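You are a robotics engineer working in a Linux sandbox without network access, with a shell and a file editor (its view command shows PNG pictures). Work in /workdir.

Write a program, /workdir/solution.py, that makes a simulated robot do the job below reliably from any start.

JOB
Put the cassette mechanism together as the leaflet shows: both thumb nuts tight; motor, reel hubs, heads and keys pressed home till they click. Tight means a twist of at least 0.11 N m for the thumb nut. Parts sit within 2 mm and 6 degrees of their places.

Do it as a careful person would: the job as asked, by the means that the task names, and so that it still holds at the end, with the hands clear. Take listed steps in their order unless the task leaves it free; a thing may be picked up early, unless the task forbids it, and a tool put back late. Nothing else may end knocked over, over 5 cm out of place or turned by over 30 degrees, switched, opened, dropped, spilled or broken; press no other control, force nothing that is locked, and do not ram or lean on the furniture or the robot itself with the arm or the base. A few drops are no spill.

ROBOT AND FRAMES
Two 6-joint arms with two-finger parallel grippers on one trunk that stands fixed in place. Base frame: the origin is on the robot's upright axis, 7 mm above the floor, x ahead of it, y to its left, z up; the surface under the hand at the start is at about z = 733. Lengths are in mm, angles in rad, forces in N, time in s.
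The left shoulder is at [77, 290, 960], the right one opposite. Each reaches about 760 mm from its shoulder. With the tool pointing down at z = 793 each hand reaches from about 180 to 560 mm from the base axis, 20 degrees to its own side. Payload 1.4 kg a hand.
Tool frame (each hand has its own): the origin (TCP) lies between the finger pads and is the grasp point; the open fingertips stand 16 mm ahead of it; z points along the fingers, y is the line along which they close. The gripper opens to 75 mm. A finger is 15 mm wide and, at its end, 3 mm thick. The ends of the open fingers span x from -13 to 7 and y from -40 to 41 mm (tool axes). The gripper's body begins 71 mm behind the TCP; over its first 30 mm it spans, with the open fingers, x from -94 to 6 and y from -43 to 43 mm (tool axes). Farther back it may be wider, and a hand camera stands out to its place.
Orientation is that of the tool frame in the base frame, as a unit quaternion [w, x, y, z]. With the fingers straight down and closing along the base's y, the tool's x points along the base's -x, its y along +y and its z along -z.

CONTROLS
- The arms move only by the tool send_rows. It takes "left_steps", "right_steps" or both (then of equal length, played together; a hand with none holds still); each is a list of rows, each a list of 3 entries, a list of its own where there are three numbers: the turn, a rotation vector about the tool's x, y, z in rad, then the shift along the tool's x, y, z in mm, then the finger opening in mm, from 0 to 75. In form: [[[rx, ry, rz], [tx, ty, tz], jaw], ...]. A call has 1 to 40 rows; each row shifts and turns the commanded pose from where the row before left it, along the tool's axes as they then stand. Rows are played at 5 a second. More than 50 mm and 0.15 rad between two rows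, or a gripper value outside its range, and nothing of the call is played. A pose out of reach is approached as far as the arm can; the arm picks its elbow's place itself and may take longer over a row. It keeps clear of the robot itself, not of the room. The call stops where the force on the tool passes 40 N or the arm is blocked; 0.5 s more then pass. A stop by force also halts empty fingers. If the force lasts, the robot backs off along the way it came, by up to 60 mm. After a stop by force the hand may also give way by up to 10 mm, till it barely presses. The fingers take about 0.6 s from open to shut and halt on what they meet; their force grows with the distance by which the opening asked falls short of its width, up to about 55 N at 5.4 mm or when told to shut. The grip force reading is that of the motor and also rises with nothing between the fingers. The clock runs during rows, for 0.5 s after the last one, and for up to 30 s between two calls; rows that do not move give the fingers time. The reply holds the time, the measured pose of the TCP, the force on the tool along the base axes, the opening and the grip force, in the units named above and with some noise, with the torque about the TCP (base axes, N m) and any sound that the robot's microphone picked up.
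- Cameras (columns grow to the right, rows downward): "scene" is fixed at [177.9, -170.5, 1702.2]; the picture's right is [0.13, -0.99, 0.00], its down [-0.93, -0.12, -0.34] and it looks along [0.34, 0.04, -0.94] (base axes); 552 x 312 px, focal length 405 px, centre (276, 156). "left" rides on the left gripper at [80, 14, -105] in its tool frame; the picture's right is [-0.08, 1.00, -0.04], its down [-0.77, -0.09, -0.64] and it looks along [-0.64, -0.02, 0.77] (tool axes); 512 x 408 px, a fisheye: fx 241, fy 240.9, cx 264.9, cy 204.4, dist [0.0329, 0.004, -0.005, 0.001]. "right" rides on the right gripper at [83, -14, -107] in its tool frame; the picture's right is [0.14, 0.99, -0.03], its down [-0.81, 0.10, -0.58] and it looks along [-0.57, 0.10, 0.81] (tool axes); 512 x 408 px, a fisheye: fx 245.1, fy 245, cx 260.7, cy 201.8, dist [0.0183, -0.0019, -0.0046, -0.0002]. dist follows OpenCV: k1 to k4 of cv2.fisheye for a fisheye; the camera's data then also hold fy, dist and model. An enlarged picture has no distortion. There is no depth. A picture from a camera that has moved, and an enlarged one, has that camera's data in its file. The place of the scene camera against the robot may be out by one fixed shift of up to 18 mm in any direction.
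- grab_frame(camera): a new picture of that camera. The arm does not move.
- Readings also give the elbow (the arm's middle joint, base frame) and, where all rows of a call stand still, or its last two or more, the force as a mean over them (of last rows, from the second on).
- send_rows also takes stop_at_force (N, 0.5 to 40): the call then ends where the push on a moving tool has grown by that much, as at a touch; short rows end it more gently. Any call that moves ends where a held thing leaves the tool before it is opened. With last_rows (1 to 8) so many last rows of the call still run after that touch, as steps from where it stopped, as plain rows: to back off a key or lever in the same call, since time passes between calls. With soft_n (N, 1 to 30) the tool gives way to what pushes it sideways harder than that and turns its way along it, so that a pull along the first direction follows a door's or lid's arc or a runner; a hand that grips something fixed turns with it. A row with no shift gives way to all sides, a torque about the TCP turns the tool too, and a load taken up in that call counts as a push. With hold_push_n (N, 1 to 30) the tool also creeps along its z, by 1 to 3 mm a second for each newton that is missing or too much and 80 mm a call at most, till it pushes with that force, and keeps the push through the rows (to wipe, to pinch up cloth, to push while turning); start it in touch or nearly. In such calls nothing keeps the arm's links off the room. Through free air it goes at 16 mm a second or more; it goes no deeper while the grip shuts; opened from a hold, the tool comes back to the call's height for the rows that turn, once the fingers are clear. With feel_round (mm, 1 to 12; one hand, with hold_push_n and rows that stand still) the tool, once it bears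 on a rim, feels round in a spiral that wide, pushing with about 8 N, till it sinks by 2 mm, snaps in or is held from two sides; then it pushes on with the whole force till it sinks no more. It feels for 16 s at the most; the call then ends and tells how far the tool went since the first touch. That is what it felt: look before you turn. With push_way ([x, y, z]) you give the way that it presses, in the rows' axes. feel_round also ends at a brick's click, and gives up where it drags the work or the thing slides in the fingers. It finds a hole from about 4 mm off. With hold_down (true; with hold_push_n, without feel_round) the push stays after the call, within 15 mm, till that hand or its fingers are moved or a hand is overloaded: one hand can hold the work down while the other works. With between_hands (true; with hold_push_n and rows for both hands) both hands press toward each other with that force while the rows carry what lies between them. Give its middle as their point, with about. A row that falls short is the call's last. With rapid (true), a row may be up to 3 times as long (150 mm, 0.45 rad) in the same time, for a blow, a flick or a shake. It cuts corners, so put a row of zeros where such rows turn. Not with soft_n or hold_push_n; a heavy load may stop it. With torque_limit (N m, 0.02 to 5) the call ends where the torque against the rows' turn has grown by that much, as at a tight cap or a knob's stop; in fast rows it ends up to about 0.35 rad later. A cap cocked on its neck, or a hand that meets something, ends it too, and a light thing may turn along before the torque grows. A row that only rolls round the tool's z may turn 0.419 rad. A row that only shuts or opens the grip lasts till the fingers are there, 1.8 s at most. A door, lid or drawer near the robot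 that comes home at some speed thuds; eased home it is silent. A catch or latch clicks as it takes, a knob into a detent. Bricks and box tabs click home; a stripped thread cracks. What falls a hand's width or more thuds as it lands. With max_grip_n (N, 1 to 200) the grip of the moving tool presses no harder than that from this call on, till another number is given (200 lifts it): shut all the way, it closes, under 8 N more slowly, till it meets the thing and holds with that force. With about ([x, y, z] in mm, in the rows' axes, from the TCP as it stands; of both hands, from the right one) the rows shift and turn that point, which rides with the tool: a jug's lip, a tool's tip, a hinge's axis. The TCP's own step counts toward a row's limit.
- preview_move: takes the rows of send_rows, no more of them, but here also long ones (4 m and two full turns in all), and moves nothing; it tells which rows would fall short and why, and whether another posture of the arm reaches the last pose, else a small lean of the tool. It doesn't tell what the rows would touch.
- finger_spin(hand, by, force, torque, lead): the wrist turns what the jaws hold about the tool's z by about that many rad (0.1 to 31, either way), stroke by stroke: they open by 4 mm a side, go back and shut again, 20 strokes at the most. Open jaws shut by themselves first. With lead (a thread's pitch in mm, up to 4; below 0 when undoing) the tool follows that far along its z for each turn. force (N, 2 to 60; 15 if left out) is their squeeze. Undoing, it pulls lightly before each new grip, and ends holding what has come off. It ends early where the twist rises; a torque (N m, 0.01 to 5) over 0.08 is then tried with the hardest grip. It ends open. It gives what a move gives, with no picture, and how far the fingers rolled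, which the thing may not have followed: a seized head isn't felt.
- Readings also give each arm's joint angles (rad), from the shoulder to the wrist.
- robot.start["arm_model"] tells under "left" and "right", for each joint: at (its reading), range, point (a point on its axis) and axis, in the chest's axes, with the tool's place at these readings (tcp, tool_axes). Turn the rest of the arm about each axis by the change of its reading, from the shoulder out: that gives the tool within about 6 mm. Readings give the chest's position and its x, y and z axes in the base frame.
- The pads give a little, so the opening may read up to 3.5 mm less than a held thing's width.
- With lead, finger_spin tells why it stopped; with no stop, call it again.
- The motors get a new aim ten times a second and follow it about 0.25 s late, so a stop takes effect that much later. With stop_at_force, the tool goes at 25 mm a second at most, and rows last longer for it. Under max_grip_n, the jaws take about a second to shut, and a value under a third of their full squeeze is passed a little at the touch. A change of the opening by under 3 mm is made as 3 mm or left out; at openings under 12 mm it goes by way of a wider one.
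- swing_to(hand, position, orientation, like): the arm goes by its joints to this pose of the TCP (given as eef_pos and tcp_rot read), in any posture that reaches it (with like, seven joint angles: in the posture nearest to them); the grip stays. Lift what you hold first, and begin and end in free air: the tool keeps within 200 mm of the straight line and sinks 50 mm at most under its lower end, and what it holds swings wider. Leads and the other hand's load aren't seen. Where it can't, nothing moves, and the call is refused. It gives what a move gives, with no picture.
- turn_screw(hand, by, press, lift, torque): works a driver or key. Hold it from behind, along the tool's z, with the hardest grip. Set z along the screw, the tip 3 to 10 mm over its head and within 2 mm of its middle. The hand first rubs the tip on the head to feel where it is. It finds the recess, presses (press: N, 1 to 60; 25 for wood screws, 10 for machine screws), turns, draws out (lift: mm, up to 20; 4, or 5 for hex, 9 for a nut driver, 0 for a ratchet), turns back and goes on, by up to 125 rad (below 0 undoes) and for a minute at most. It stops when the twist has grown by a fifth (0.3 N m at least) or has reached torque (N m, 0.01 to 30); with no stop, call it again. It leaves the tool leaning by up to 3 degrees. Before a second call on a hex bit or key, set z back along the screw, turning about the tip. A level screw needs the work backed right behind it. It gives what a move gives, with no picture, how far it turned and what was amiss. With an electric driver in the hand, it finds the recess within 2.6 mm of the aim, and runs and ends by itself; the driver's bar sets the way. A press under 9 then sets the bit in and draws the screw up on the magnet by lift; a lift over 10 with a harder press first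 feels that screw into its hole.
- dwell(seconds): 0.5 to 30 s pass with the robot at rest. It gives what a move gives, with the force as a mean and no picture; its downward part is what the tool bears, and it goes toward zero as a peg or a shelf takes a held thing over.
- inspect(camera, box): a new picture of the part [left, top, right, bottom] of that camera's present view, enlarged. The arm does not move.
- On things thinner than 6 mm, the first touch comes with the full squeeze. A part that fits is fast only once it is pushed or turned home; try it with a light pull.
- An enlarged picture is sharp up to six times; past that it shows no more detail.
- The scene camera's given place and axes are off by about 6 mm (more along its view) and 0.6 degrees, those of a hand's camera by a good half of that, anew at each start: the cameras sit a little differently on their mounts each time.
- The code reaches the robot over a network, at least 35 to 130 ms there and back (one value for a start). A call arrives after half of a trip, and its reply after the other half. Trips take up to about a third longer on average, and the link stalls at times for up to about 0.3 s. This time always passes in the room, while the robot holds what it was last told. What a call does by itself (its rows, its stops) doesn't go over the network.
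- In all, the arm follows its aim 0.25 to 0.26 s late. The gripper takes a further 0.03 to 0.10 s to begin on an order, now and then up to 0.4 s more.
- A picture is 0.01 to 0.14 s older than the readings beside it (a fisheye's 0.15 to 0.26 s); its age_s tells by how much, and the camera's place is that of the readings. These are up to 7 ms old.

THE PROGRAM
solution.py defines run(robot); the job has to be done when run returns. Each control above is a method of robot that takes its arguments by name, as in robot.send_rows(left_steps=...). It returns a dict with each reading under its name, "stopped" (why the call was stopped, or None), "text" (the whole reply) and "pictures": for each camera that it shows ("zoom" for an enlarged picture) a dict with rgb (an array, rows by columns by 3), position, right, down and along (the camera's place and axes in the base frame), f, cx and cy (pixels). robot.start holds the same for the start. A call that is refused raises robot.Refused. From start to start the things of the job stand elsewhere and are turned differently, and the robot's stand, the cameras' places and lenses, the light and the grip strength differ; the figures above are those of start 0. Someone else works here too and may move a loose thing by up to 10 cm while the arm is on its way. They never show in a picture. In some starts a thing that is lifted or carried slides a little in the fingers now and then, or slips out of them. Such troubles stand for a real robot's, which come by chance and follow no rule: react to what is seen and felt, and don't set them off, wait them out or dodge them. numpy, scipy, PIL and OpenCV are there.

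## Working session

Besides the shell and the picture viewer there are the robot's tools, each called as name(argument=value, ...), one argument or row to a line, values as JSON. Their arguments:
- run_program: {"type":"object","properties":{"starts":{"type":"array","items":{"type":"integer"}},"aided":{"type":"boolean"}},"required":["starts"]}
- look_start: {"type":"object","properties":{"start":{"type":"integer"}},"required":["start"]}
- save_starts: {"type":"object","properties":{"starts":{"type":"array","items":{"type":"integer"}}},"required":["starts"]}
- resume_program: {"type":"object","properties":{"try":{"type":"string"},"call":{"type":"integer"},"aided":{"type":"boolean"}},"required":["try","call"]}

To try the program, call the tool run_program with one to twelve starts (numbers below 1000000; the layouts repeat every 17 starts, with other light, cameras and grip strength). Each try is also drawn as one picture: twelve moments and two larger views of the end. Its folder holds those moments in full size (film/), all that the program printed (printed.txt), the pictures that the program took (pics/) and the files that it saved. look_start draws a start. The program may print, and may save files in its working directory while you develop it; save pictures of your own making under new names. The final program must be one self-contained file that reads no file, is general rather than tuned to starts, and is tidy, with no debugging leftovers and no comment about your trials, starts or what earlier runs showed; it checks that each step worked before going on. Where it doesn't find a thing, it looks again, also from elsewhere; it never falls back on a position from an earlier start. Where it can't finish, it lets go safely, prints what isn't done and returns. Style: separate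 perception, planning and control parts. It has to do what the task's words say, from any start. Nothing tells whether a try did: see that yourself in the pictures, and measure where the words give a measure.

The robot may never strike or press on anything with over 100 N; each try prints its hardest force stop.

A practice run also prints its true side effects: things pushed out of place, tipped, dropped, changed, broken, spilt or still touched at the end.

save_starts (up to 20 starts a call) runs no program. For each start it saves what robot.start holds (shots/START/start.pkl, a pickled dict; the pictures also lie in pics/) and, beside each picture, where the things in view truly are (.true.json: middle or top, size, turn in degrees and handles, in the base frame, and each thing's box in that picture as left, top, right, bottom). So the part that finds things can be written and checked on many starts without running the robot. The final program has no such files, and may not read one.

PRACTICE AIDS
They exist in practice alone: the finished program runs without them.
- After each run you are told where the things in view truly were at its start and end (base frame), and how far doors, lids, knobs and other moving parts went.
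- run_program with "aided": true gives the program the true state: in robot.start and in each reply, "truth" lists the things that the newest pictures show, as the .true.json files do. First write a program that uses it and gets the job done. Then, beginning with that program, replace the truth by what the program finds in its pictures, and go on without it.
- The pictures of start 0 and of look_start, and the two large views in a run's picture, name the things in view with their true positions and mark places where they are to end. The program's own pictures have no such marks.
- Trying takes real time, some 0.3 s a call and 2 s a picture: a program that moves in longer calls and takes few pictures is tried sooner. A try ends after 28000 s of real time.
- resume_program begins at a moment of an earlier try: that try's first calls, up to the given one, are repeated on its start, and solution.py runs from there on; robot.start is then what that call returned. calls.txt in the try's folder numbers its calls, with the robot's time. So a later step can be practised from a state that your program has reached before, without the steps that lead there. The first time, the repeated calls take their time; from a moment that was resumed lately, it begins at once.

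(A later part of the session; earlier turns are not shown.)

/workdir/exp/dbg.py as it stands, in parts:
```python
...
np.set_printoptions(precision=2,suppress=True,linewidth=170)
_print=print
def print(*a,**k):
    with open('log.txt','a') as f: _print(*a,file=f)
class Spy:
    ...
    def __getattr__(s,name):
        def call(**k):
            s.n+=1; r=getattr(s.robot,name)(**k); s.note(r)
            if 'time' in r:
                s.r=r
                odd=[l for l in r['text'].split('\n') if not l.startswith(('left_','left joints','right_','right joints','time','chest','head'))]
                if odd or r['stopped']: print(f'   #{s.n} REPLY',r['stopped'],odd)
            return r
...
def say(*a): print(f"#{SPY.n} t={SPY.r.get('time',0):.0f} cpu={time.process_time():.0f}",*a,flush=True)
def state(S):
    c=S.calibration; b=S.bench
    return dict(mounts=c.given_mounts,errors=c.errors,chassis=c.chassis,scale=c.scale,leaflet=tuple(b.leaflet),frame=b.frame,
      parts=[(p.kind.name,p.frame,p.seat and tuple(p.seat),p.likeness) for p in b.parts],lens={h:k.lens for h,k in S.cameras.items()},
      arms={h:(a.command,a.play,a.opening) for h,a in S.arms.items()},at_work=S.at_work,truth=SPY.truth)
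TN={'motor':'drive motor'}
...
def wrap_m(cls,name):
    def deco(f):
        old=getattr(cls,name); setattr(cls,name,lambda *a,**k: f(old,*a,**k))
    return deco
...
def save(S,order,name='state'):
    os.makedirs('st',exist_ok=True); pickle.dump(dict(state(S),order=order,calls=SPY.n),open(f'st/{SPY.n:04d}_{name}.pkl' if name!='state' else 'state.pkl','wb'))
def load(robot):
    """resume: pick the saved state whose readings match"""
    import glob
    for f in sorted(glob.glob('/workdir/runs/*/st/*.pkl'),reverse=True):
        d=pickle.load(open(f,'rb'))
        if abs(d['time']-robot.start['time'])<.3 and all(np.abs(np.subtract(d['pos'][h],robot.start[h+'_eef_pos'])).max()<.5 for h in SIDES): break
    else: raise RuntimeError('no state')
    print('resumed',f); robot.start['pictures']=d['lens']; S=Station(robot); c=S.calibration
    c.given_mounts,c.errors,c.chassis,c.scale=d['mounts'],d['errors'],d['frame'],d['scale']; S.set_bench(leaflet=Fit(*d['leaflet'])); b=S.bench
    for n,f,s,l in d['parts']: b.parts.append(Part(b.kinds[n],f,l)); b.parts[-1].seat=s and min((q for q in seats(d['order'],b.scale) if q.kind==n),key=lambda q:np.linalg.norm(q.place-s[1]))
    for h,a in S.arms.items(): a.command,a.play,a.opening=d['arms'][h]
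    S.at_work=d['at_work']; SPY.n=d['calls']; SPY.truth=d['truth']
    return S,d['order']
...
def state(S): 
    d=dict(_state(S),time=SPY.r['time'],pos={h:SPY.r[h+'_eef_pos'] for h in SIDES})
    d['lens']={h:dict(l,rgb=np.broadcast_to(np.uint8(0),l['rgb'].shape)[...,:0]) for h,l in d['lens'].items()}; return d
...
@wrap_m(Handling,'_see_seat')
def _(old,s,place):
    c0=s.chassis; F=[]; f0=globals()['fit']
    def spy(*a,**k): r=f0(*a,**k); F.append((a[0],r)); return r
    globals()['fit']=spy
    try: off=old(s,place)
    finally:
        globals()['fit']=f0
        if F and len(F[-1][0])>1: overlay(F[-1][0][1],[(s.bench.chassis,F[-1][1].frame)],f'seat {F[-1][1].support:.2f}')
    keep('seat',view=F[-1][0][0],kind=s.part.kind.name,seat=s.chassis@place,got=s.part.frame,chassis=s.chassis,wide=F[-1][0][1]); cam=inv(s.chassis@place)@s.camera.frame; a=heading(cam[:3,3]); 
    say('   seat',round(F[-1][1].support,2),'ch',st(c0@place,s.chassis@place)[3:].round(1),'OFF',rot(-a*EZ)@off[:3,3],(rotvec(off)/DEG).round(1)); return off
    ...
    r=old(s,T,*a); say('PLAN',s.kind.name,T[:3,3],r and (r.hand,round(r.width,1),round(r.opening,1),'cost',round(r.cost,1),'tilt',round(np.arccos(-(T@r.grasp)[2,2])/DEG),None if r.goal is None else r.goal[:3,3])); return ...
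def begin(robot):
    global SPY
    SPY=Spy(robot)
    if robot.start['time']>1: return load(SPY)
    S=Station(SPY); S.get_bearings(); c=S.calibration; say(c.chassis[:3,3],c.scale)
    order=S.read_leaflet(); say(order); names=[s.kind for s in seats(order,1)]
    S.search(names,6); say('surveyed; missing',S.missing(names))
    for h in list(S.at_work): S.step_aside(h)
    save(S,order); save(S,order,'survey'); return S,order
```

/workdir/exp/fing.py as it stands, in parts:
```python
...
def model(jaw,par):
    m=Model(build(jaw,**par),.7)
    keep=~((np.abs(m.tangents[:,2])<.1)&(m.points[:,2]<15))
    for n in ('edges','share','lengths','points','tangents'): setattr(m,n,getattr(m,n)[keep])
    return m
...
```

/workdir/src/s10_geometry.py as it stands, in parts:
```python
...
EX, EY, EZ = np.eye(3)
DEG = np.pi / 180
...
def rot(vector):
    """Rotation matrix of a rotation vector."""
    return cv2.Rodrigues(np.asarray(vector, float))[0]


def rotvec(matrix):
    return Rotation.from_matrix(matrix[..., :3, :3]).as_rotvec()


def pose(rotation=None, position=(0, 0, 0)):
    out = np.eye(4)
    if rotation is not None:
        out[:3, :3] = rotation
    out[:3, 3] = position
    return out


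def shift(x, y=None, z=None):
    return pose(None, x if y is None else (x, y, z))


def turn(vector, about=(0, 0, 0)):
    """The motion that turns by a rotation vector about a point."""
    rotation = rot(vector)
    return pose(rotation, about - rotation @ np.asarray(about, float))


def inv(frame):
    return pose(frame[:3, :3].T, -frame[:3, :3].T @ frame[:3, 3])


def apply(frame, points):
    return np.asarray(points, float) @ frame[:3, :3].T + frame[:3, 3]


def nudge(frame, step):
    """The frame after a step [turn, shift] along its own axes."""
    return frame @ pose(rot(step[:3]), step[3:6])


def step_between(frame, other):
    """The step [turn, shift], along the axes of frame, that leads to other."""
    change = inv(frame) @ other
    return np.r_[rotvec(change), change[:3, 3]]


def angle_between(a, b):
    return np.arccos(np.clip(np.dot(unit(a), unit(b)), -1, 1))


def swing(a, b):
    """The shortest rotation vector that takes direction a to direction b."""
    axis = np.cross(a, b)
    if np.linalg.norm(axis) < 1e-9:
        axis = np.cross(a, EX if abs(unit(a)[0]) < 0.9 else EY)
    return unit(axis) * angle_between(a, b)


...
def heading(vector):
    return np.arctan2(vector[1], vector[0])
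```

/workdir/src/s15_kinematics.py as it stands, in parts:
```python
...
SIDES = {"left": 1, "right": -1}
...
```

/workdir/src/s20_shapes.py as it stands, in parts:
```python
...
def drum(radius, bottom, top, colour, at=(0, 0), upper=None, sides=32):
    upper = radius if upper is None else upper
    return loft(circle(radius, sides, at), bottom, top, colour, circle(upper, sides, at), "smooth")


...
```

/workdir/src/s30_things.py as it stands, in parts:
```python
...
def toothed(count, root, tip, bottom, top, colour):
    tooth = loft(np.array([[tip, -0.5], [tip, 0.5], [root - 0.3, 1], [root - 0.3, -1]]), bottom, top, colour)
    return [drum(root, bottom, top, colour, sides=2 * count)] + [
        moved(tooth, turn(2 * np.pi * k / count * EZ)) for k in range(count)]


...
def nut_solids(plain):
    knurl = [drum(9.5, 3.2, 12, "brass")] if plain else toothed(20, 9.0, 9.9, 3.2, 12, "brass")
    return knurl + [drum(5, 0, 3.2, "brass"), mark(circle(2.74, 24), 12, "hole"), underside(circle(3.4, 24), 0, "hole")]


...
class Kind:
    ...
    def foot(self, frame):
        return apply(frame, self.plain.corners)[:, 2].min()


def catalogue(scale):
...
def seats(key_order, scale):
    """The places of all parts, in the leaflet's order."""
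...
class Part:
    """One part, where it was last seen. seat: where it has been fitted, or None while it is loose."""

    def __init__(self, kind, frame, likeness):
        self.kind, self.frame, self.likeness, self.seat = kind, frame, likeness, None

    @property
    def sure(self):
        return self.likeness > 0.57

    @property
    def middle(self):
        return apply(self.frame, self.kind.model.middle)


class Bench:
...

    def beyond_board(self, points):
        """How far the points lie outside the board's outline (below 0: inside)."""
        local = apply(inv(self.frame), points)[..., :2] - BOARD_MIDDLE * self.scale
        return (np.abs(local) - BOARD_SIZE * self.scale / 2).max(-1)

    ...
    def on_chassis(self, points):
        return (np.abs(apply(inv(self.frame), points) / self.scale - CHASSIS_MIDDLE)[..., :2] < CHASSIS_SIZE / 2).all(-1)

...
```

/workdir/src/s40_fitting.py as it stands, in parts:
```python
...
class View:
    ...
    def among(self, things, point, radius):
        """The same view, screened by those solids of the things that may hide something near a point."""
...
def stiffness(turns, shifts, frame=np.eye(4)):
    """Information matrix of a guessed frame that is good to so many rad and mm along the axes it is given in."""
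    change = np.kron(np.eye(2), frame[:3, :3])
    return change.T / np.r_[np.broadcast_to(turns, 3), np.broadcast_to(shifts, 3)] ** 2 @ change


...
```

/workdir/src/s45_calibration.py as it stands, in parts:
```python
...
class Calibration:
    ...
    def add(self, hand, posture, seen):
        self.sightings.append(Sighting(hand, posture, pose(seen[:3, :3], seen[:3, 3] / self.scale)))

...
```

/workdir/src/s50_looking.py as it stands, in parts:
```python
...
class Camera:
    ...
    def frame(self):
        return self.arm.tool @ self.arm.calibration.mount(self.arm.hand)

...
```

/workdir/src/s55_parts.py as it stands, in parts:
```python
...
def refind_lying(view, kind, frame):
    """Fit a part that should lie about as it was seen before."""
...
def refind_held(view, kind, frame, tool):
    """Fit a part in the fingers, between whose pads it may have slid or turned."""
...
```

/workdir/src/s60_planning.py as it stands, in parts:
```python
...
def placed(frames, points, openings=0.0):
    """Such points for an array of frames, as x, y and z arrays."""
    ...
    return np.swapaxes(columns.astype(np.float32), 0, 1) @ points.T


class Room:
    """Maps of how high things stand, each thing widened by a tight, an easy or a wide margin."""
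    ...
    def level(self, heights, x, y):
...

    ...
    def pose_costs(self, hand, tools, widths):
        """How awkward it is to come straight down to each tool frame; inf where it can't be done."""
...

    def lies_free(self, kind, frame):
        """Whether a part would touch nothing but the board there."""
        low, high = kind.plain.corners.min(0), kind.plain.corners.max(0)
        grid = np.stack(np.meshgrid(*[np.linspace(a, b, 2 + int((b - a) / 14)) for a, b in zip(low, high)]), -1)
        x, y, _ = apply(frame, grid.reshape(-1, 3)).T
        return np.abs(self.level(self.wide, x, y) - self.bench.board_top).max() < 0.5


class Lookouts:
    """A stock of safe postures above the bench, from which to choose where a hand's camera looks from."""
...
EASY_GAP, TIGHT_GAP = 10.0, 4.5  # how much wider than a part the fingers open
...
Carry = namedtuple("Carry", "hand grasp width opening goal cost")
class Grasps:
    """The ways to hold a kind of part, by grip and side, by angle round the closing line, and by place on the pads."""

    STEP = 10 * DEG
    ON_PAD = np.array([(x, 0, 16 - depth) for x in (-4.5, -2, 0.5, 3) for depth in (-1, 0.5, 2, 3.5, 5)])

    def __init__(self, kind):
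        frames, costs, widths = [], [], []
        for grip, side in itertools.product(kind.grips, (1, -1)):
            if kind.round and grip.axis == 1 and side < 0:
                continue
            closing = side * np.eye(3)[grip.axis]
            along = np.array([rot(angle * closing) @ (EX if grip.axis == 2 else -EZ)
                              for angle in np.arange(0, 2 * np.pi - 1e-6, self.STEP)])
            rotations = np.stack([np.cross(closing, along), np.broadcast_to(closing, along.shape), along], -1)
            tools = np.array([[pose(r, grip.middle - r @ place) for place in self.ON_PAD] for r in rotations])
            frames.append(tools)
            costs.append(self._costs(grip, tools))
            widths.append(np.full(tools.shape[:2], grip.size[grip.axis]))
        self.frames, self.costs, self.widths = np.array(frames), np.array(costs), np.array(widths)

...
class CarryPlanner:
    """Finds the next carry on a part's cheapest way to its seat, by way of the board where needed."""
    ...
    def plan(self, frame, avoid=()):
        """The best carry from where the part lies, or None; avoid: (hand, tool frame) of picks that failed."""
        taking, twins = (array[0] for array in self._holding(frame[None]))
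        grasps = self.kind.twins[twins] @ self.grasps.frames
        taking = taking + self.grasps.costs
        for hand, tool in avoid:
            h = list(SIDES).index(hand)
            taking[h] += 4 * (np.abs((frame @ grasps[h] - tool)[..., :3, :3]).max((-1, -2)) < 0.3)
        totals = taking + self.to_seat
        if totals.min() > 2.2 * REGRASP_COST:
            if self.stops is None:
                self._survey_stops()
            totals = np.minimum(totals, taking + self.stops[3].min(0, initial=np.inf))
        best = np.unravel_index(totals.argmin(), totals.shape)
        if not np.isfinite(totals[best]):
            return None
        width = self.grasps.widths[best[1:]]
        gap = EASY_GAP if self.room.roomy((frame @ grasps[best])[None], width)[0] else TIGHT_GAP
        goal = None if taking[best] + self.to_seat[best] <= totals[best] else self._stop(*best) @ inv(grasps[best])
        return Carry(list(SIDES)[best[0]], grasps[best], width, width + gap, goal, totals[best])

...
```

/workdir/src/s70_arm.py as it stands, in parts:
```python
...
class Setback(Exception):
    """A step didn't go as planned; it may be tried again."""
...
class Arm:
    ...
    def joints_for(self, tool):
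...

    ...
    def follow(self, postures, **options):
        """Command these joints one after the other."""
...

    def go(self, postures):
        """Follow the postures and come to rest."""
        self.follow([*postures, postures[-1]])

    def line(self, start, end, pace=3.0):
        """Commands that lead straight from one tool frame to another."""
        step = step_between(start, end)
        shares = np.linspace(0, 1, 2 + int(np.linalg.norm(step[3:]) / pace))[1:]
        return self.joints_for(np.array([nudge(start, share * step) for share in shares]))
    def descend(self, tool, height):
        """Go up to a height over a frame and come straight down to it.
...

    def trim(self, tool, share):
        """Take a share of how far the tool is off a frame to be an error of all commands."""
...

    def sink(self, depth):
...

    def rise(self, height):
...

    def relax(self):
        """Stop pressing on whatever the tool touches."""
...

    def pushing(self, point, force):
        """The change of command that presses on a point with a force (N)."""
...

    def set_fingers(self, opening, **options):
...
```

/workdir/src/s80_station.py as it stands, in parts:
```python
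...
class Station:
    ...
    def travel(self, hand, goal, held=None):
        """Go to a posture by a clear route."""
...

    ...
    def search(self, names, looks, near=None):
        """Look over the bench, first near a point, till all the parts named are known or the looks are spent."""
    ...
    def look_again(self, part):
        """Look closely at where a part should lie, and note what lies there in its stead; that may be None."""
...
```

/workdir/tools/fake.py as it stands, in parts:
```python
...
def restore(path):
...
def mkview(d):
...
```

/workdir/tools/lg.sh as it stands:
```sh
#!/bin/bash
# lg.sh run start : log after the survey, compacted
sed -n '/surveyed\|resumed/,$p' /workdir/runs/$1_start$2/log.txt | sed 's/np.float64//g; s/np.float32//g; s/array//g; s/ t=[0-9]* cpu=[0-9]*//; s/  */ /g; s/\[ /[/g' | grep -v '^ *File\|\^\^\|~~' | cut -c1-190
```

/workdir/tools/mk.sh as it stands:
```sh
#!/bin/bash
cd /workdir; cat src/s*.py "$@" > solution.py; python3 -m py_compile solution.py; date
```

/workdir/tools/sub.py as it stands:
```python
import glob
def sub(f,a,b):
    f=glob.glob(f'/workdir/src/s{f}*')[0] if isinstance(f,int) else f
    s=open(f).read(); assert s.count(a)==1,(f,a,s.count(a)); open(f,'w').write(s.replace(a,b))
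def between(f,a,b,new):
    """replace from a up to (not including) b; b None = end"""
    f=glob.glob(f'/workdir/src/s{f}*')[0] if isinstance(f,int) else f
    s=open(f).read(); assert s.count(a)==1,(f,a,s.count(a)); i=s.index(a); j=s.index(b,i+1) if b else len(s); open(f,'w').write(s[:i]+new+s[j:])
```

View /workdir/start0/pics/000_scene.png

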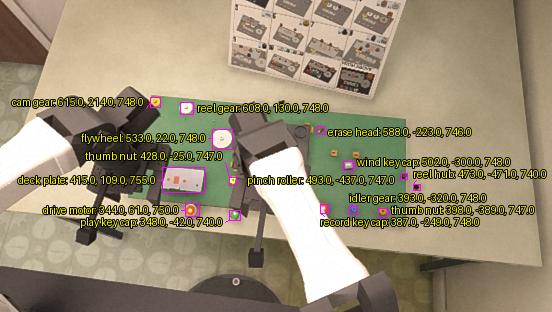

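```bash
cd /workdir && tools/lg.sh 021 8 | tail -n +71 | grep -v desc; ls runs/021_start8 runs/021_start8/film; tail -5 runs/021_start8/calls.txt; cat runs/021_start8/printed.txt | tail -20
```

```text
#458 seat 0.83 ch [-2. 0.3 -1.2] OFF [0.9 0.07 3.66] [-0.3 -0.1 21.6]
#458 stroke 5 -60 0 total 405
0.04/0.6 -0.00/0.5 0.05/0.6 0.06/0.5
#464 fingers 29.2 -> 28.6 [0.2 0.5 -0.2]
#469 fingers 0 -> 17.6 [-0. 0.8 0.4]
#471 held 0.82 [0.9 -0. -0.2] [0. -0. -0.]
#472 seat 0.84 ch [1.4 0.2 1.1] OFF [0.88 0.13 3.45] [-0.4 -0. 22.2]
#472 stroke 6 -60 -10 total 465
0.05/0.7 0.03/0.2 0.00/0.5 0.04/0.6
#478 fingers 29.2 -> 29.7 [0.1 0.1 -0. ]
#481 fingers 0 -> 16.7 [0.2 1.4 0. ]
#483 held 0.81 [0.6 -0. -0.4] [0. -0. -0.]
#484 seat 0.85 ch [0.4 -1. 0. ] OFF [0.86 0.05 3.36] [-0.3 -0.2 13.1]
#484 stroke 7 -40 0 total 525
0.02/0.3 0.06/0.6 0.01/0.6
#489 fingers 29.2 -> 28.6 [0.3 0.4 0.3]
#494 fingers 0 -> 16.5 [0.4 0.2 -0. ]
#496 held 0.81 [-1. 0. 0.4] [0. 0. -0.]
#497 seat 0.83 ch [-1.2 0.3 -0.6] OFF [0.9 -0.02 2.86] [-0.3 0.4 13.9]
#497 stroke 8 -60 0 total 570
0.06/0.6 0.10/0.4 0.03/0.6 0.03/0.5
#503 fingers 29.2 -> 29.7 [0.9 0.8 0.6]
#506 fingers 0 -> 17.8 [-0.8 1.2 0.1]
#508 held 0.83 [0.5 -0.1 0. ] [1. 0. -0.]
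#509 seat 0.83 ch [0.4 -0.1 -0.1] OFF [0.9 0.02 3.15] [-0.3 -0.1 14.2]
#509 stroke 9 -60 0 total 630
0.05/0.5 0.03/0.9 -0.00/0.7 0.04/0.8
#515 fingers 29.2 -> 29.7 [1.5 0.9 1.2]
#520 fingers 0 -> 17.8 [0.2 0.1 0.4]
#522 held 0.77 [-1.3 -0. 0.4] [-0. -0. 0.]
#523 seat 0.85 ch [0.8 -0.4 0.3] OFF [1.25 0.02 3.25] [-0.3 -0. 15. ]
#523 stroke 10 -60 -10 total 690
0.02/0.5 0.04/0.7 0.07/0.6 0.07/0.6
#529 fingers 29.2 -> 28.6 [1.8 1. 0.8]
#533 fingers 0 -> 17.3 [-0.5 0.6 -0.2]
#535 held 0.79 [0.4 -0.1 0.1] [0. -1. -0.]
#536 seat 0.83 ch [0.6 -0.5 0.7] OFF [1.06 0.07 2.91] [-0.4 -0.2 5.7]
#536 stroke 11 -40 -10 total 750
0.00/0.3 0.05/0.7 0.02/0.8
#541 fingers 29.2 -> 29.2 [0.5 1.5 -0.3]
#544 fingers 0 -> 17.8 [-0.8 1.1 0.1]
#547 seat 0.83 ch [-0.9 -0.1 -0.4] OFF [0.92 0.03 2.18] [-0.3 0.2 -3.8]
#547 stroke 12 -30 0 total 795
0.04/0.7 0.05/0.8
#551 fingers 29.2 -> 28.9 [1. 0.3 0.6]
#556 fingers 0 -> 17.6 [0.6 0.1 0.3]
#558 held 0.77 [-0.7 0.1 0.4] [-0. 0. 0.]
#559 seat 0.82 ch [-0. 0.2 0.1] OFF [0.9 0. 1.95] [-0.2 0.4 -2.6]
#559 stroke 13 -40 0 total 825
0.02/0.6 0.07/0.7 -0.00/0.9
#564 fingers 29.2 -> 29.4 [1.7 2.4 0.1]
#567 fingers 0 -> 17.6 [-0.8 1.2 0.3]
#569 held 0.82 [-1.1 -0. 0.1] [0. -0. -0.]
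#570 seat 0.82 ch [0.1 0.4 0.3] OFF [1.03 0.02 1.91] [-0.2 0.4 -1.8]
#572 fingers 23.7 -> 23.5 [0.4 0.6 0. ]
runs/021_start8:
calls.txt
dump
film
film.png
log.txt
ov
pics
printed.txt
solution.py
st

runs/021_start8/film:
00_538s.png
01_567s.png
02_598s.png
03_630s.png
04_668s.png
05_706s.png
06_706s.png
07_744s.png
08_783s.png
09_827s.png
10_871s.png
11_890s.png
569 885.1 s inspect
570 885.2 s inspect
571 886.5 s send_rows
572 887.5 s send_rows
573 889.5 s send_rows
```

```bash
cd /workdir && ls runs/*/state.pkl
python3 - <<'E'
exec(open('tools/sub.py').read())
sub(30,'[drum(9.5, 3.2, 12, "brass")] if plain else toothed(20, 9.0, 9.9,','[drum(9.6, 3.2, 12, "brass")] if plain else toothed(20, 9.1, 10,')
E
cat > tools/plan_test.py <<'E'
exec(open('/workdir/tools/fake.py').read())
def upto(path,name):
    c,b,d=restore(path)
    for s in seats(d['order'],b.scale):
        if s.kind==name: return c,b,d,s
        ps=[p for p in b.parts if p.kind.name==s.kind and not p.seat]
        if not ps: ps=[Part(b.kinds[s.kind],None,1)]; b.parts+=ps
        ps[0].frame=b.frame@shift(s.place); ps[0].seat=s
E
cat > /tmp/t1.py <<'E'
exec(open('/workdir/tools/plan_test.py').read())
seen=set()
for path in sorted(glob.glob('runs/*/state.pkl'),reverse=True):
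    k=path.split('start')[1]
    if k in seen: continue
    seen.add(k)
    try: c,b,d,s=upto(path,'erase head')
    except Exception as e: print(path,e); continue
    p=[p for p in b.parts if p.kind.name=='erase head']
    room=Room(b,c,p[0] if p else None); out=[]
    for hand in SIDES:
      for side in (1,-1):
        ok=[]
        for a in range(-60,61,2):
            z=rot(a*DEG*EY)@-EZ; y=side*EY; R=np.c_[np.cross(y,z),y,z]
            T=b.frame@shift(s.place+2*EZ)@pose(R,np.array([0,0,6])*b.scale-R@(-.3,0,16))
            if np.isfinite(room.pose_costs(hand,T[None],12)[0]): ok.append(a)
        out.append(f'{hand[0]}{side:+d}: '+(f'{min(ok)}..{max(ok)}' if ok else '-'))
    print(path,b.frame[:2,3].round(),round(heading(b.frame[:3,1])/DEG),out)
E
python3 /tmp/t1.py
```

```text
runs/015_start0/state.pkl
runs/015_start15/state.pkl
runs/015_start16/state.pkl
runs/015_start3/state.pkl
runs/015_start6/state.pkl
runs/015_start9/state.pkl
runs/016_start12/state.pkl
runs/016_start4/state.pkl
runs/016_start8/state.pkl
runs/019_start12/state.pkl
runs/019_start4/state.pkl
runs/019_start8/state.pkl
runs/019_start8/state.pkl [ 522. -101.] -12 ['l+1: -54..-24', 'l-1: -50..-10', 'r+1: -', 'r-1: -6..52']
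runs/019_start4/state.pkl [466.  17.] 7 ['l+1: -58..14', 'l-1: -', 'r+1: 14..42', 'r-1: 0..56']
runs/019_start12/state.pkl [ 440. -123.] -5 ['l+1: -56..-8', 'l-1: -', 'r+1: 22..40', 'r-1: -28..52']
runs/015_start9/state.pkl [419. 112.] 7 ['l+1: -56..36', 'l-1: -50..-12', 'r+1: -', 'r-1: 14..58']
runs/015_start6/state.pkl [517.  26.] 13 ['l+1: -48..2', 'l-1: -', 'r+1: -2..40', 'r-1: 16..54']
runs/015_start3/state.pkl [ 392. -147.] -13 ['l+1: -56..-4', 'l-1: -', 'r+1: -', 'r-1: -30..54']
runs/015_start16/state.pkl [552.  53.] 39 ['l+1: -54..-4', 'l-1: -', 'r+1: -', 'r-1: -']
runs/015_start15/state.pkl [462.  29.] 8 ['l+1: -58..10', 'l-1: -', 'r+1: -', 'r-1: -2..56']
runs/015_start0/state.pkl [555. -89.] 1 ['l+1: -', 'l-1: -', 'r+1: -', 'r-1: -']
```

```bash
cd /workdir && cat > /tmp/t2.py <<'E'
exec(open('/workdir/tools/plan_test.py').read())
seen=set()
for path in sorted(glob.glob('runs/*/state.pkl'),reverse=True):
    k=path.split('start')[1]
    if k in seen: continue
    seen.add(k)
    for name in sys.argv[1:]:
        c,b,d,s=upto(path,name)
        b.parts=[p for p in b.parts if p.seat or not b.on_chassis(p.middle)]
        p=[p for p in b.parts if p.kind.name==name]
        if not p: print(path,'no part'); continue
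        p=p[0]; out=[]; t=time.time()
        P=CarryPlanner(Room(b,c,p),p.kind,b.frame@shift(s.place+2*EZ*('head' in name)))
        for it in range(5):
            r=P.plan(p.frame)
            if r is None: out.append('NONE'); break
            out.append(f'{r.hand[0]} w{r.width:.0f} tilt{np.arccos(-(p.frame@r.grasp)[2,2])/DEG:.0f} c{r.cost:.1f}')
            if r.goal is None: break
            p.frame=r.goal; down=max(p.kind.stands,key=lambda d:-p.frame[2,:3]@d); f=turn(swing(p.frame[:3,:3]@down,-EZ),p.middle)@p.frame
            p.frame=shift(0,0,b.board_top-p.kind.foot(f))@f
        print(path[5:16],name,f'{time.time()-t:.0f}s',out,flush=True)
E
python3 /tmp/t2.py "erase head" "play head"
```

```text
019_start8/ erase head 0s ['r w12 tilt40 c7.8']
019_start8/ play head 3s ['r w18 tilt40 c16.8', 'r w12 tilt40 c5.6']
019_start4/ erase head 2s ['r w12 tilt0 c13.8', 'r w12 tilt40 c6.4']
019_start4/ play head 3s ['r w18 tilt20 c27.7', 'r w18 tilt40 c17.2', 'r w12 tilt40 c5.6']
019_start12 erase head 2s ['r w11 tilt0 c17.8', 'r w11 tilt40 c10.4']
019_start12 play head 3s ['r w17 tilt30 c18.5', 'l w11 tilt40 c6.6']
015_start9/ erase head 0s ['r w11 tilt40 c6.5']
015_start9/ play head 3s ['r w17 tilt20 c18.2', 'r w11 tilt40 c6.6']
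015_start6/ erase head 2s ['NONE']
015_start6/ play head 3s ['r w12 tilt40 c25.5', 'l w12 tilt0 c14.0', 'l w12 tilt40 c6.5']
015_start3/ erase head 2s ['r w11 tilt20 c18.7', 'r w11 tilt40 c10.1']
015_start3/ play head 3s ['r w17 tilt30 c18.6', 'l w11 tilt40 c6.6']
015_start16 erase head 2s ['r w18 tilt40 c38.4', 'r w18 tilt50 c22.7', 'l w12 tilt40 c6.6']
015_start16 play head 3s ['r w18 tilt50 c22.7', 'l w12 tilt40 c5.8']
015_start15 erase head 2s ['r w11 tilt1 c14.0', 'r w11 tilt40 c6.5']
015_start15 play head 3s ['r w14 tilt31 c28.8', 'l w17 tilt20 c18.3', 'r w11 tilt40 c6.6']
015_start0/ erase head 2s ['r w11 tilt20 c18.7', 'r w11 tilt40 c10.0']
015_start0/ play head 3s ['r w17 tilt3 c18.6', 'r w11 tilt50 c6.7']
```

```bash
cd /workdir && python3 - <<'E'
exec(open('tools/sub.py').read())
sub(60,'''    STEP = 10 * DEG
    ON_PAD = np.array([(x, 0, 16 - depth) for x in (-4.5, -2, 0.5, 3) for depth in (-1, 0.5, 2, 3.5, 5)])

    def __init__(self, kind):
        frames, costs, widths = [], [], []
''','''    STEP = 10 * DEG

    def __init__(self, kind):
        frames, costs, widths = [], [], []
        fineness = 2 if kind.model.radius < 14 and not kind.round else 1
        on_pad = np.array([(x, 0, z) for x in np.linspace(-4.5, 3, 3 * fineness + 1) for z in np.linspace(11, 17, 4 * fineness + 1)])
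''')
sub(60,'for place in self.ON_PAD]','for place in on_pad]')
s=open('src/s60_planning.py').read().rstrip('\n')+'''


def plan_turning(room, kind, frame):
    """The hand and grasp that turn a nut on its post the farthest at a stroke: the carry that
    starts a stroke, and the stroke's angle; None if it can't be turned."""
    grasps, count, options = Grasps(kind), len(kind.twins), []
    usable = grasps.costs[0] < 3.5
    frames, width = grasps.frames[0][usable], grasps.widths[0, 0, 0]
    for hand in SIDES:
        costs = room.pose_costs(hand, (shift(0, 0, -2) @ frame @ kind.twins)[:, None] @ frames, width + EASY_GAP - TIGHT_GAP)
        worst = costs
        for steps in range(1, count // 2):
            worst = np.maximum(worst, np.roll(costs, steps, 0))
            totals = worst + grasps.costs[0][usable] + 2 * count / steps
            twin, grasp = np.unravel_index(totals.argmin(), totals.shape)
            carry = Carry(hand, kind.twins[twin] @ frames[grasp], width, width + EASY_GAP, None, totals.min())
            options.append((carry, 2 * np.pi * steps / count))
    best = min(options, key=lambda option: option[0].cost)
    return best if np.isfinite(best[0].cost) else None


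'''
open('src/s60_planning.py','w').write(s)
E
cat > /tmp/t3.py <<'E'
exec(open('/workdir/tools/plan_test.py').read())
seen=set()
print({k:round(v.model.radius,1) for k,v in catalogue(1).items()})
for path in sorted(glob.glob('runs/*/state.pkl'),reverse=True):
    k=path.split('start')[1]
    if k in seen: continue
    seen.add(k)
    c,b,d,s=upto(path,'reel hub')
    b.parts=[p for p in b.parts if p.seat or not b.on_chassis(p.middle)]; out=[]
    for p in b.parts:
        if p.kind.name=='thumb nut' and p.seat:
            r=plan_turning(Room(b,c,p),p.kind,p.frame)
            out.append(r and f'{r[0].hand} tilt{np.arccos(-r[0].grasp[2,2])/DEG:.0f} z{r[0].grasp[2,3]:.0f} c{r[0].cost:.1f} {r[1]/DEG:.0f}deg')
    print(path[5:16],out)
E
python3 /tmp/t3.py
```

```text
{'reel gear': np.float64(19.2), 'idler gear': np.float64(12.0), 'cam gear': np.float64(16.4), 'motor': np.float64(20.7), 'flywheel': np.float64(27.8), 'deck plate': np.float64(70.1), 'thumb nut': np.float64(11.7), 'reel hub': np.float64(11.3), 'erase head': np.float64(11.9), 'play head': np.float64(13.2), 'pinch roller': np.float64(8.9), 'record key': np.float64(16.0), 'play key': np.float64(16.0), 'wind key': np.float64(16.0), 'stop key': np.float64(16.0)}
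019_start8/ ['right tilt30 z20 c8.1 135deg', 'right tilt10 z20 c6.3 165deg']
019_start4/ ['left tilt10 z20 c6.3 165deg', 'right tilt10 z20 c6.5 165deg']
019_start12 ['right tilt10 z20 c6.3 165deg', 'right tilt10 z21 c6.8 165deg']
015_start9/ ['left tilt0 z20 c6.3 165deg', 'left tilt0 z20 c6.8 150deg']
015_start6/ ['left tilt10 z20 c6.5 165deg', 'right tilt40 z20 c9.2 120deg']
015_start3/ ['right tilt0 z20 c6.3 165deg', 'right tilt10 z21 c6.9 165deg']
015_start16 ['left tilt10 z20 c6.4 165deg', 'left tilt40 z20 c10.3 105deg']
015_start15 ['left tilt10 z20 c6.4 165deg', 'right tilt10 z21 c6.9 165deg']
015_start0/ ['right tilt40 z20 c9.4 120deg', 'right tilt30 z21 c7.9 150deg']
```

```bash
cd /workdir && python3 - <<'E'
exec(open('tools/sub.py').read())
sub(60,'(shift(0, 0, -2) @ frame @ kind.twins)','(frame @ kind.twins)')
sub(30,'''    """One part, where it was last seen. seat: where it has been fitted, or None while it is loose."""

    def __init__(self, kind, frame, likeness):
        self.kind, self.frame, self.likeness, self.seat = kind, frame, likeness, None
''','''    """One part, where it was last seen. seat: what it has been put on or in, or None while it is loose;
    fast: whether it has clicked or is tight."""

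    def __init__(self, kind, frame, likeness):
        self.kind, self.frame, self.likeness = kind, frame, likeness
        self.seat, self.fast = None, False
''')
sub(30,'''    def beyond_board(self, points):''','''    def slide(self, seen, share):
        """Take the board, with all on it, to have slid a share of the way to where the chassis was seen."""
        step = step_between(self.frame, seen) * (0, 0, share, share, share, 0)
        motion = nudge(self.frame, step) @ inv(self.frame)
        for part in self.parts:
            if self.beyond_board(part.middle) < 0:
                part.frame = motion @ part.frame
        self.frame = motion @ self.frame

    def beyond_board(self, points):''')
sub(70,'''    def go(self, postures):
        """Follow the postures and come to rest."""
        self.follow([*postures, postures[-1]])
''','''    def go(self, postures):
        """Follow the postures and come to rest."""
        self.follow([*postures, postures[-1]])

    def twist(self, point):
        """The torque on the tool about the upright through a point (N m)."""
        return (self.torque + np.cross(self.tool[:3, 3] - point, self.force) / 1000)[2]
''')
E
cat > src/s85_handling.py <<'E'
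# =====================================================================================
# CONTROL: handling a part
# =====================================================================================


class Handling:
    """One hand's work on one part: taking it, and setting it down, putting it in its seat or making it fast."""

    # Where to aim after taps that missed a seat: toward the camera and across, in parts of the seat's slack.
    AIMS = 0.8 * np.array([(0, 0), (0, 0), (1, 0), (-1, 0), (0, 1), (0, -1), (0, 0), (2, 0), (-2, 0)])
    NUT_GRIP, FULL_GRIP = 16, 200  # N; the lighter grip slips on a tight nut and so spares its thread

    def __init__(self, station, part, carry):
        self.station, self.bench, self.part, self.carry = station, station.bench, part, carry
        self.arm, self.camera = station.arms[carry.hand], station.cameras[carry.hand]
        self.grasp, self.taken_at = carry.grasp, None
        self.chassis = self.bench.frame  # as this hand's camera last saw it

    # ---- looking

    def _close_view(self):
        part, radius = self.part, self.part.kind.model.radius + 9
        things = [(model, shift(0, 0, -2.5) @ frame) for model, frame in self.bench.things(part, sure=True)]
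        return self.camera.view(part.middle, radius).among(things, part.middle, radius)

    def _see_lying(self):
        view = self._close_view()
        seen = refind_lying(view, self.part.kind, self.part.frame)
        if seen.support < 0.5:
            raise Setback(f"the {self.part.kind.name} isn't where it was")
        self.part.frame = seen.frame
        return view

    def _see_held(self):
        part, tool = self.part, self.arm.tool
        if not -4 < self.arm.width - self.carry.width < 2.5:
            raise Setback(f"the {part.kind.name} isn't in the fingers as it should be")
        part.frame = tool @ inv(self.grasp)
        view = self._close_view()
        seen = refind_held(view, part.kind, part.frame, tool)
        if seen.support < 0.45:
            raise Setback(f"the {part.kind.name} can't be made out in the fingers")
        part.frame, self.grasp = seen.frame, inv(seen.frame) @ tool
        return view

    def _see_seat(self, close, place):
        """Where the part of a close view is, in the frame of its place on the chassis."""
        part = self.part
        views = [close, self.camera.view(apply(self.camera.frame, 100 * Lookouts.BEST_SIGHT) + 0.4 * (part.middle - close.eye), 100)]
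        fitted = [(other.kind.plain, self.chassis @ inv(self.bench.frame) @ other.frame, 1.0)
                  for other in self.bench.parts if other.seat and other is not part]
        for view in views:
            view.screens = view.screens[:2] + fitted + [(part.kind.plain, part.frame, 1.0)]
        prior = stiffness(0.01, 3)
        rough = fit(views[1:], self.bench.chassis, self.chassis, prior, (14, 10, 7, 5, 3))
        seen = fit(views, self.bench.chassis, rough.frame, prior, (5, 3, 2, 2), self.chassis)
        if seen.support < 0.45:
            raise Setback("the chassis can't be made out")
        self.chassis = seen.frame
        return inv(self.chassis @ place) @ part.frame

    def _reckon(self, place):
        """Where the held part is, in the frame of its place, going by the arm's readings."""
        return inv(self.chassis @ place) @ self.arm.tool @ inv(self.grasp)

    def _aside(self, off):
        """How far the part's holes or pegs are beside what they go with."""
        span = 55 if self.part.kind.large else 0 if self.part.kind.round else 4
        ends = np.array([span * EX, -span * EX])
        return np.linalg.norm((apply(off, ends) - ends)[:, :2], axis=1).max()

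    # ---- taking and letting go

    def _come_down(self, tool, held=None):
        arm = self.arm
        self.station.travel(arm.hand, arm.joints_for(shift(0, 0, 18) @ tool), held)
        arm.descend(tool, 15)
        arm.trim(tool, 0.8)

    def _headroom(self):
        """How far over the grasp the fingers are clear of the part."""
        part = self.part
        lowest = placed((part.frame @ self.grasp)[None], Room.FINGERS)[2].min()
        return apply(part.frame, part.kind.plain.corners)[:, 2].max() + 10 - lowest

    def _miss(self):
        """How far the tool is off the grasp, along its axes."""
        return step_between(self.part.frame @ self.grasp, self.arm.tool)[3:]

    def hover(self):
        """Go over the part and look at it; tell how far it is from where it was thought to be."""
        self.arm.opening = self.carry.opening
        tool = self.part.frame @ self.grasp
        self._come_down(shift(0, 0, self._headroom()) @ tool)
        self._see_lying()
        return np.linalg.norm((self.part.frame @ self.grasp - tool)[:3, 3])

    def straddle(self):
        """Bring the open fingers down round the part."""
        arm, part = self.arm, self.part
        for attempt in range(8):
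            leeway = np.array([1, 1.8, 1]) * (1 + 0.15 * attempt)
            arm.descend(part.frame @ self.grasp, self._headroom())
            arm.trim(part.frame @ self.grasp, 0.5)
            if np.linalg.norm(self._miss() / leeway) < 1.5:
                self._see_lying()
                if np.linalg.norm(self._miss() / leeway) < 1:
                    return
        raise Setback(f"the fingers didn't get round the {part.kind.name}")

    def grip(self):
        arm = self.arm
        arm.set_fingers(0, max_grip_n=self.FULL_GRIP)
        self.taken_at, arm.clicked = arm.tool, False
        self.grasp = inv(self.part.frame) @ arm.tool @ shift(-self._miss() * EY)

    def lift(self):
        self.arm.rise(self._headroom())
        self._see_held()

    def set_down(self, tool):
        """Lower the part to the surface under a frame of the tool, and let it go there."""
        arm, part = self.arm, self.part
        floor = self.station.room(part).under(part.kind, tool @ inv(self.grasp))
        self._come_down(shift(0, 0, floor + 6 - part.kind.foot(tool @ inv(self.grasp))) @ tool, part)
        arm.sink(part.kind.foot(arm.tool @ inv(self.grasp)) - floor + 4)
        self.let_go()
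        down = max(part.kind.rests, key=lambda down: -part.frame[2, :3] @ down)
        frame = turn(swing(part.frame[:3, :3] @ down, -EZ), part.middle) @ part.frame
        part.frame = shift(0, 0, floor - part.kind.foot(frame)) @ frame

    def let_go(self):
        arm = self.arm
        arm.relax()
        self.part.frame = arm.tool @ inv(self.grasp)
        arm.set_fingers(max(self.carry.width, arm.width + 2) + TIGHT_GAP)
        arm.rise(30)

    # ---- seating

    def _best_place(self, seat):
        """The part's frame on the chassis, turned the way that suits the hand."""
        places = shift(seat.place) @ self.part.kind.twins
        room = self.station.room(self.part)
        costs = np.min([room.pose_costs(self.arm.hand, shift(0, 0, proud) @ self.bench.frame @ places @ self.grasp,
                                        self.carry.width) + 2 * proud for proud in range(5)], 0)
        if not np.isfinite(costs.min()):
            raise Setback(f"the {self.part.kind.name} can't be fitted as it is held")
        return places[costs.argmin()]

    def insert(self, seat):
        """Put the held part in its seat, press it home if it clicks, and let it go."""
        place = self._best_place(seat)
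        height = self._enter(seat, place)
        self.part.seat = seat
        if seat.hold == "click":
            self.press()
        else:
            self.arm.rise(-2 * self.arm.TRAIL - height - 2 * (seat.hold == "loose"))
        self.let_go()

    def _enter(self, seat, place):
        """Tap the part on its seat till it slips in; tell how far it then has to go."""
        arm, depth, taps = self.arm, seat.entry - seat.place[2], 0
        self._come_down(self.chassis @ shift(0, 0, depth + 7) @ place @ self.grasp, self.part)
        self._see_seat(self._see_held(), place)
        sight = rot(heading(apply(inv(self.chassis), self.camera.frame[:3, 3]) - seat.place) * EZ)
        for attempt in range(30):
            aimed = shift(sight[:, :2] @ self.AIMS[taps] * seat.slack) @ place
            tool = self.chassis @ shift(0, 0, depth) @ aimed @ self.grasp
            arm.descend(tool, 10)
            arm.trim(tool, 0.5)
            if self._aside(self._reckon(aimed)) > seat.slack * (0.55 + 0.02 * attempt):
                continue
            arm.sink(6)
            if self._reckon(place)[2, 3] > depth - 4:
                self._wiggle(2 if self.part.kind.large else 5)
            if arm.clicked:
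                return 0.0
            off = self._see_seat(self._see_held(), place)
            if self._aside(off) < 2.5 and off[2, 3] < depth - (3.5 if seat.hold != "click" else 1.5):
                return off[2, 3]
            taps += 1
            if taps == len(self.AIMS):
                break
        raise Setback(f"the {self.part.kind.name} didn't find its seat")

    def _wiggle(self, force):
        """Press down and to all sides in turn, so that the part slides down its lead-in."""
        arm = self.arm
        point, rest = (arm.tool @ inv(self.grasp))[:3, 3], arm.joints
        round_about = [(0.2 * np.cos(angle), 0.2 * np.sin(angle), -1) for angle in np.arange(6) * np.pi / 3]
        arm.go([rest + arm.pushing(point, force * np.array(way)) for way in [-0.7 * EZ, -EZ, *round_about, -EZ, -0.4 * EZ]])

    def press(self):
        """Press the held part down, harder and harder, till it clicks."""
        arm, force = self.arm, 2
        point, rest = (arm.tool @ inv(self.grasp))[:3, 3], arm.joints
        while not arm.clicked and force < 34 and np.linalg.norm(arm.force) < 33:
            force += 4
            arm.follow([rest + arm.pushing(point, share * force * -EZ) for share in (0.9, 1)])
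        self.part.fast = arm.clicked
        arm.follow([rest + arm.pushing(point, force / 2 * -EZ), arm.joints])

    def tighten(self, stroke):
        """Turn the straddled nut stroke by stroke, till the fingers slip on it."""
        arm, part = self.arm, self.part
        axis, start = part.frame[:3, 3], part.frame @ self.grasp
        arc = np.array([turn(-angle * EZ, axis) @ start for angle in np.linspace(0, stroke, 2 + int(stroke / 0.14))])
        twists = []
        for count in range(int(7 * 2 * np.pi / stroke)):
            arm.set_fingers(0, max_grip_n=self.NUT_GRIP)
            postures = arm.joints_for(shift(0, 0, -arm.TRAIL - 2) @ arc)
            arm.follow([*postures, *[postures[-1]] * 3])
            twists.append(arm.twist(axis))
            arm.relax()
            arm.set_fingers(self.carry.opening)
            part.fast = len(twists) > 1 and min(twists[-2:]) > min(*twists, 0.2) + 0.14
            if part.fast:
                break
            arc = shift(0, 0, -0.3 * (count < 7)) @ arc
            arm.go(arm.joints_for(arc[::-1]))
            arm.trim(arc[0], 0.3)
            for _ in range(4):
                if np.linalg.norm(step_between(arc[0], arm.tool)[3:] / (3, 3, 2)) < 1:
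                    break
                arm.descend(arc[0], 5)
                arm.trim(arc[0], 0.5)
        arm.rise(30)

    def check(self):
        """Look whether the part, now let go, is in its seat; tell how far it stands proud."""
        part, seat = self.part, self.part.seat
        place = min(shift(seat.place) @ part.kind.twins, key=lambda twin: np.abs(self.chassis @ twin - part.frame)[:3, :3].max())
        view = self._see_lying()
        off = self._see_seat(view, place)
        self.bench.slide(self.chassis, 0.3)
        if self._aside(off) > 3 or angle_between(off[:3, 2], EZ) > 10 * DEG:
            part.seat = None
            raise Setback(f"the {part.kind.name} isn't in its seat")
        part.frame = self.bench.frame @ place
        sight = apply(inv(self.chassis @ place), view.eye)
        return off[2, 3] - sight[2] * (off[:2, 3] @ sight[:2]) / (sight[:2] @ sight[:2] + 0.1 * sight[2] ** 2)


E
cat > src/s90_job.py <<'E'
# =====================================================================================
# THE JOB
# =====================================================================================


class Assembly:
    def __init__(self, station):
        self.station = station

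    def locate(self, name):
        """A loose part of this kind that is known for sure."""
        station, near = self.station, None
        for _ in range(8):
            loose = [part for part in station.bench.parts if part.kind.name == name and not part.seat]
            if not loose:
                station.search([name] * (1 + sum(part.kind.name == name for part in station.bench.parts)), 8, near)
                continue
            part = max(loose, key=lambda part: part.likeness)
            if part.likeness > 0.7:
                return part
            near = part.middle
            part = station.look_again(part)
            if part and part.kind.name == name and part.sure:
                return part
        raise Setback(f"no {name} was found")

    def fit(self, seat):
        """Get a part into this seat and make it fast, trying again after setbacks."""
        failed = []
        for _ in range(16):
            self.handling = None
            try:
                part = next((part for part in self.station.bench.parts if part.seat is seat), None)
                if part:
                    self._fasten(part)
                else:
                    part = self.locate(seat.kind)
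                    self._carry(part, seat, failed)
                if part.seat and self.handling.check() < 1.6 and (part.fast or seat.hold == "loose"):
                    return
            except Setback as setback:
                print(f"{seat.kind}: {setback}")
                if self.handling:
                    failed.append(self.handling.carry)
                    self._recover(self.handling)
        raise Setback(f"the {seat.kind} couldn't be fitted")

    def _plan(self, part, seat, failed=()):
        station = self.station
        proud = 2 * ("head" in seat.kind and not part.seat)
        planner = CarryPlanner(station.room(part), part.kind, station.bench.frame @ shift(seat.place + proud * EZ))
        carry = planner.plan(part.frame, failed)
        if carry is None:
            part.likeness = 0.5
            raise Setback(f"the {seat.kind} can't be reached")
        return carry

    def _carry(self, part, seat, failed):
        """Take a loose part to its seat, or to a stop on its way."""
        carry = self._plan(part, seat, failed)
        handling = self.handling = Handling(self.station, part, carry)
        if handling.hover() > 5:
            return
        handling.straddle()
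        handling.grip()
        handling.lift()
        if carry.goal is None:
            handling.insert(seat)
        else:
            handling.set_down(carry.goal @ carry.grasp)
            part.likeness = 0.5

    def _fasten(self, part):
        """Take hold of a part in its seat, and turn it tight or press it home."""
        station, seat = self.station, part.seat
        if seat.hold == "thread":
            carry, stroke = plan_turning(station.room(part), part.kind, part.frame)
        else:
            carry = self._plan(part, seat)
        handling = self.handling = Handling(station, part, carry)
        handling.hover()
        handling.straddle()
        if seat.hold == "thread":
            handling.tighten(stroke)
        else:
            handling.grip()
            if seat.hold == "click":
                handling.press()
            else:
                handling._wiggle(6)
            handling.let_go()

    def _recover(self, handling):
        """Get the hand free after a setback: what it still holds is put back where it was taken."""
        arm, part = handling.arm, handling.part
        if arm.opening:
            arm.rise(30)
        elif arm.width > 1.5 and not part.seat:
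            arm.rise(25)
            part.frame = arm.tool @ inv(handling.grasp)
            handling.set_down(handling.taken_at)
        else:
            handling.let_go()
        if not part.seat:
            part.likeness = 0.5


E
python3 - <<'E'
exec(open('tools/sub.py').read())
sub(60,'''    def lies_free(self, kind, frame):''','''    def under(self, kind, frame):
        """The height of what lies under a part."""
        return float(self.level(self.heights, *apply(frame, kind.plain.corners).T[:2]).max())

    def lies_free(self, kind, frame):''')
sub(60,'''"""The best carry from where the part lies, or None; avoid: (hand, tool frame) of picks that failed."""''','''"""The best carry from where the part lies, or None; avoid: carries that failed."""''')
sub(60,'''        for hand, tool in avoid:
            h = list(SIDES).index(hand)
            taking[h] += 4 * (np.abs((frame @ grasps[h] - tool)[..., :3, :3]).max((-1, -2)) < 0.3)
''','''        for carry in avoid:
            h = list(SIDES).index(carry.hand)
            taking[h] += 2 * (np.abs((grasps[h] - carry.grasp)[..., :3, :3]).max((-1, -2)) < 0.3)
''')
sub('exp/dbg.py','''def _(old,s,place):
    c0''','''def _(old,s,close,place):
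    c0''')
sub('exp/dbg.py','off=old(s,place)','off=old(s,close,place)')
sub('exp/dbg.py','''def begin(robot):''','''@wrap_m(Handling,'check')
def _(old,s):
    r=old(s); say('   CHECK proud',round(r,2),'fast',s.part.fast,'truth',[t['centre'] for t in getattr(SPY,'fresh',[]) if t['name'].startswith(TN.get(s.part.kind.name,s.part.kind.name))]); return r
@wrap_m(Arm,'twist')
def _(old,s,p):
    r=old(s,p); say('   twist',round(r,3),'F',s.force,'lag',round(rotvec(s.tool@inv(s.aim))[2]/DEG,2),'z',round(s.tool[2,3]-p[2],1)); return r
def begin(robot):''')
sub('exp/dbg.py','''b.parts[-1].seat=s and min((q for q in seats(d['order'],b.scale) if q.kind==n),key=lambda q:np.linalg.norm(q.place-s[1]))''','''b.parts[-1].seat=s and min((q for q in SEATS if q.kind==n),key=lambda q:np.linalg.norm(q.place-s[1])); b.parts[-1].fast=bool(s)''')
sub('exp/dbg.py','''    for n,f,s,l in d['parts']:''','''    SEATS[:]=seats(d['order'],b.scale)
    for n,f,s,l in d['parts']:''')
sub('exp/dbg.py',"names=[s.kind for s in seats(order,1)]","SEATS[:]=seats(order,S.bench.scale); names=[s.kind for s in SEATS]")
sub('exp/dbg.py',"_print=print\n","_print=print; SEATS=[]; START=int((os.getcwd().split('start')+['-1'])[1])\n")
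E
python3 - <<'E'
import pickle,json,glob,numpy as np
for s in range(17):
    T={}
    for f in glob.glob(f'/workdir/shots/{s}/pics/*.true.json'):
        d=json.load(open(f)); d=d['things'] if isinstance(d,dict) and 'things' in d else d
        for t in d: T[(t['name'],tuple(np.round(t['centre'][:2])))]=t
    print(s,'; '.join(f"{t['name']} {t['centre'][0]:.0f},{t['centre'][1]:.0f} t{t.get('tilt',0):.0f} r{min(np.hypot(t['centre'][0]-60,abs(t['centre'][1])-300),999):.0f}" for t in T.values() if ('chassis' in t['name']) or (t.get('tilt',0)>5 and 'head' not in t['name']) or np.hypot(t['centre'][0]-60,abs(t['centre'][1])-300)>620))
E
```

```text
0 drive motor 344,61 t21 r371
1 record key cap 256,-426 t34 r233
2 record key cap 591,-58 t30 r584; wind key cap 307,-217 t29 r261
3 idler gear 326,203 t34 r283; pinch roller 178,-142 t90 r197
4 drive motor 237,112 t29 r258
5 cam gear 527,219 t31 r474
6 flywheel 410,357 t12 r355; drive motor 550,362 t21 r494
7 flywheel 533,248 t18 r476; reel gear 253,47 t20 r318; wind key cap 303,-400 t28 r263
8 flywheel 611,-2 t0 r626; drive motor 358,189 t22 r318
9 record key cap 235,-67 t31 r291
10 record key cap 304,-1 t35 r386
11 
12 
13 record key cap 263,1 t28 r361
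14 
15 flywheel 525,347 t13 r467; reel hub 606,-253 t106 r548
16 record key cap 726,-203 t0 r673; play key cap 747,-79 t0 r722
```

```bash
cd /workdir && cat > exp/e13.py <<'E'
PLAN={1:[6,7,8,9,10],2:[0,1,9,10,13],5:[6,7,8,9,10],7:[14,15,16,17,13],10:[11,12,13],11:[11,12,13],13:[14,15,16,17,13],14:[12,11,9,10]}
def run(robot):
    S,order=begin(robot); A=Assembly(S)
    for k in PLAN[START]:
        if any(p.seat is SEATS[k] for p in S.bench.parts): continue
        say('=====',k,SEATS[k].kind)
        try: A.fit(SEATS[k])
        except Setback as e: say('GAVE UP',e)
        except Exception as e: say(traceback.format_exc()); return
        save(S,order,f'seat{k}')
E
python3 - <<'E'
exec(open('tools/sub.py').read())
sub('exp/dbg.py',"            s.n+=1; r=","            if os.path.exists('/workdir/STOP') or os.path.exists('STOP') or s.r.get('time',0)>LIMIT: raise RuntimeError('stopped by me')\n            s.n+=1; r=")
sub('exp/dbg.py',"_print=print;","LIMIT=800; _print=print;")
E
tools/mk.sh exp/dbg.py exp/e13.py
```

```text
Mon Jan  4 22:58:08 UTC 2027
```

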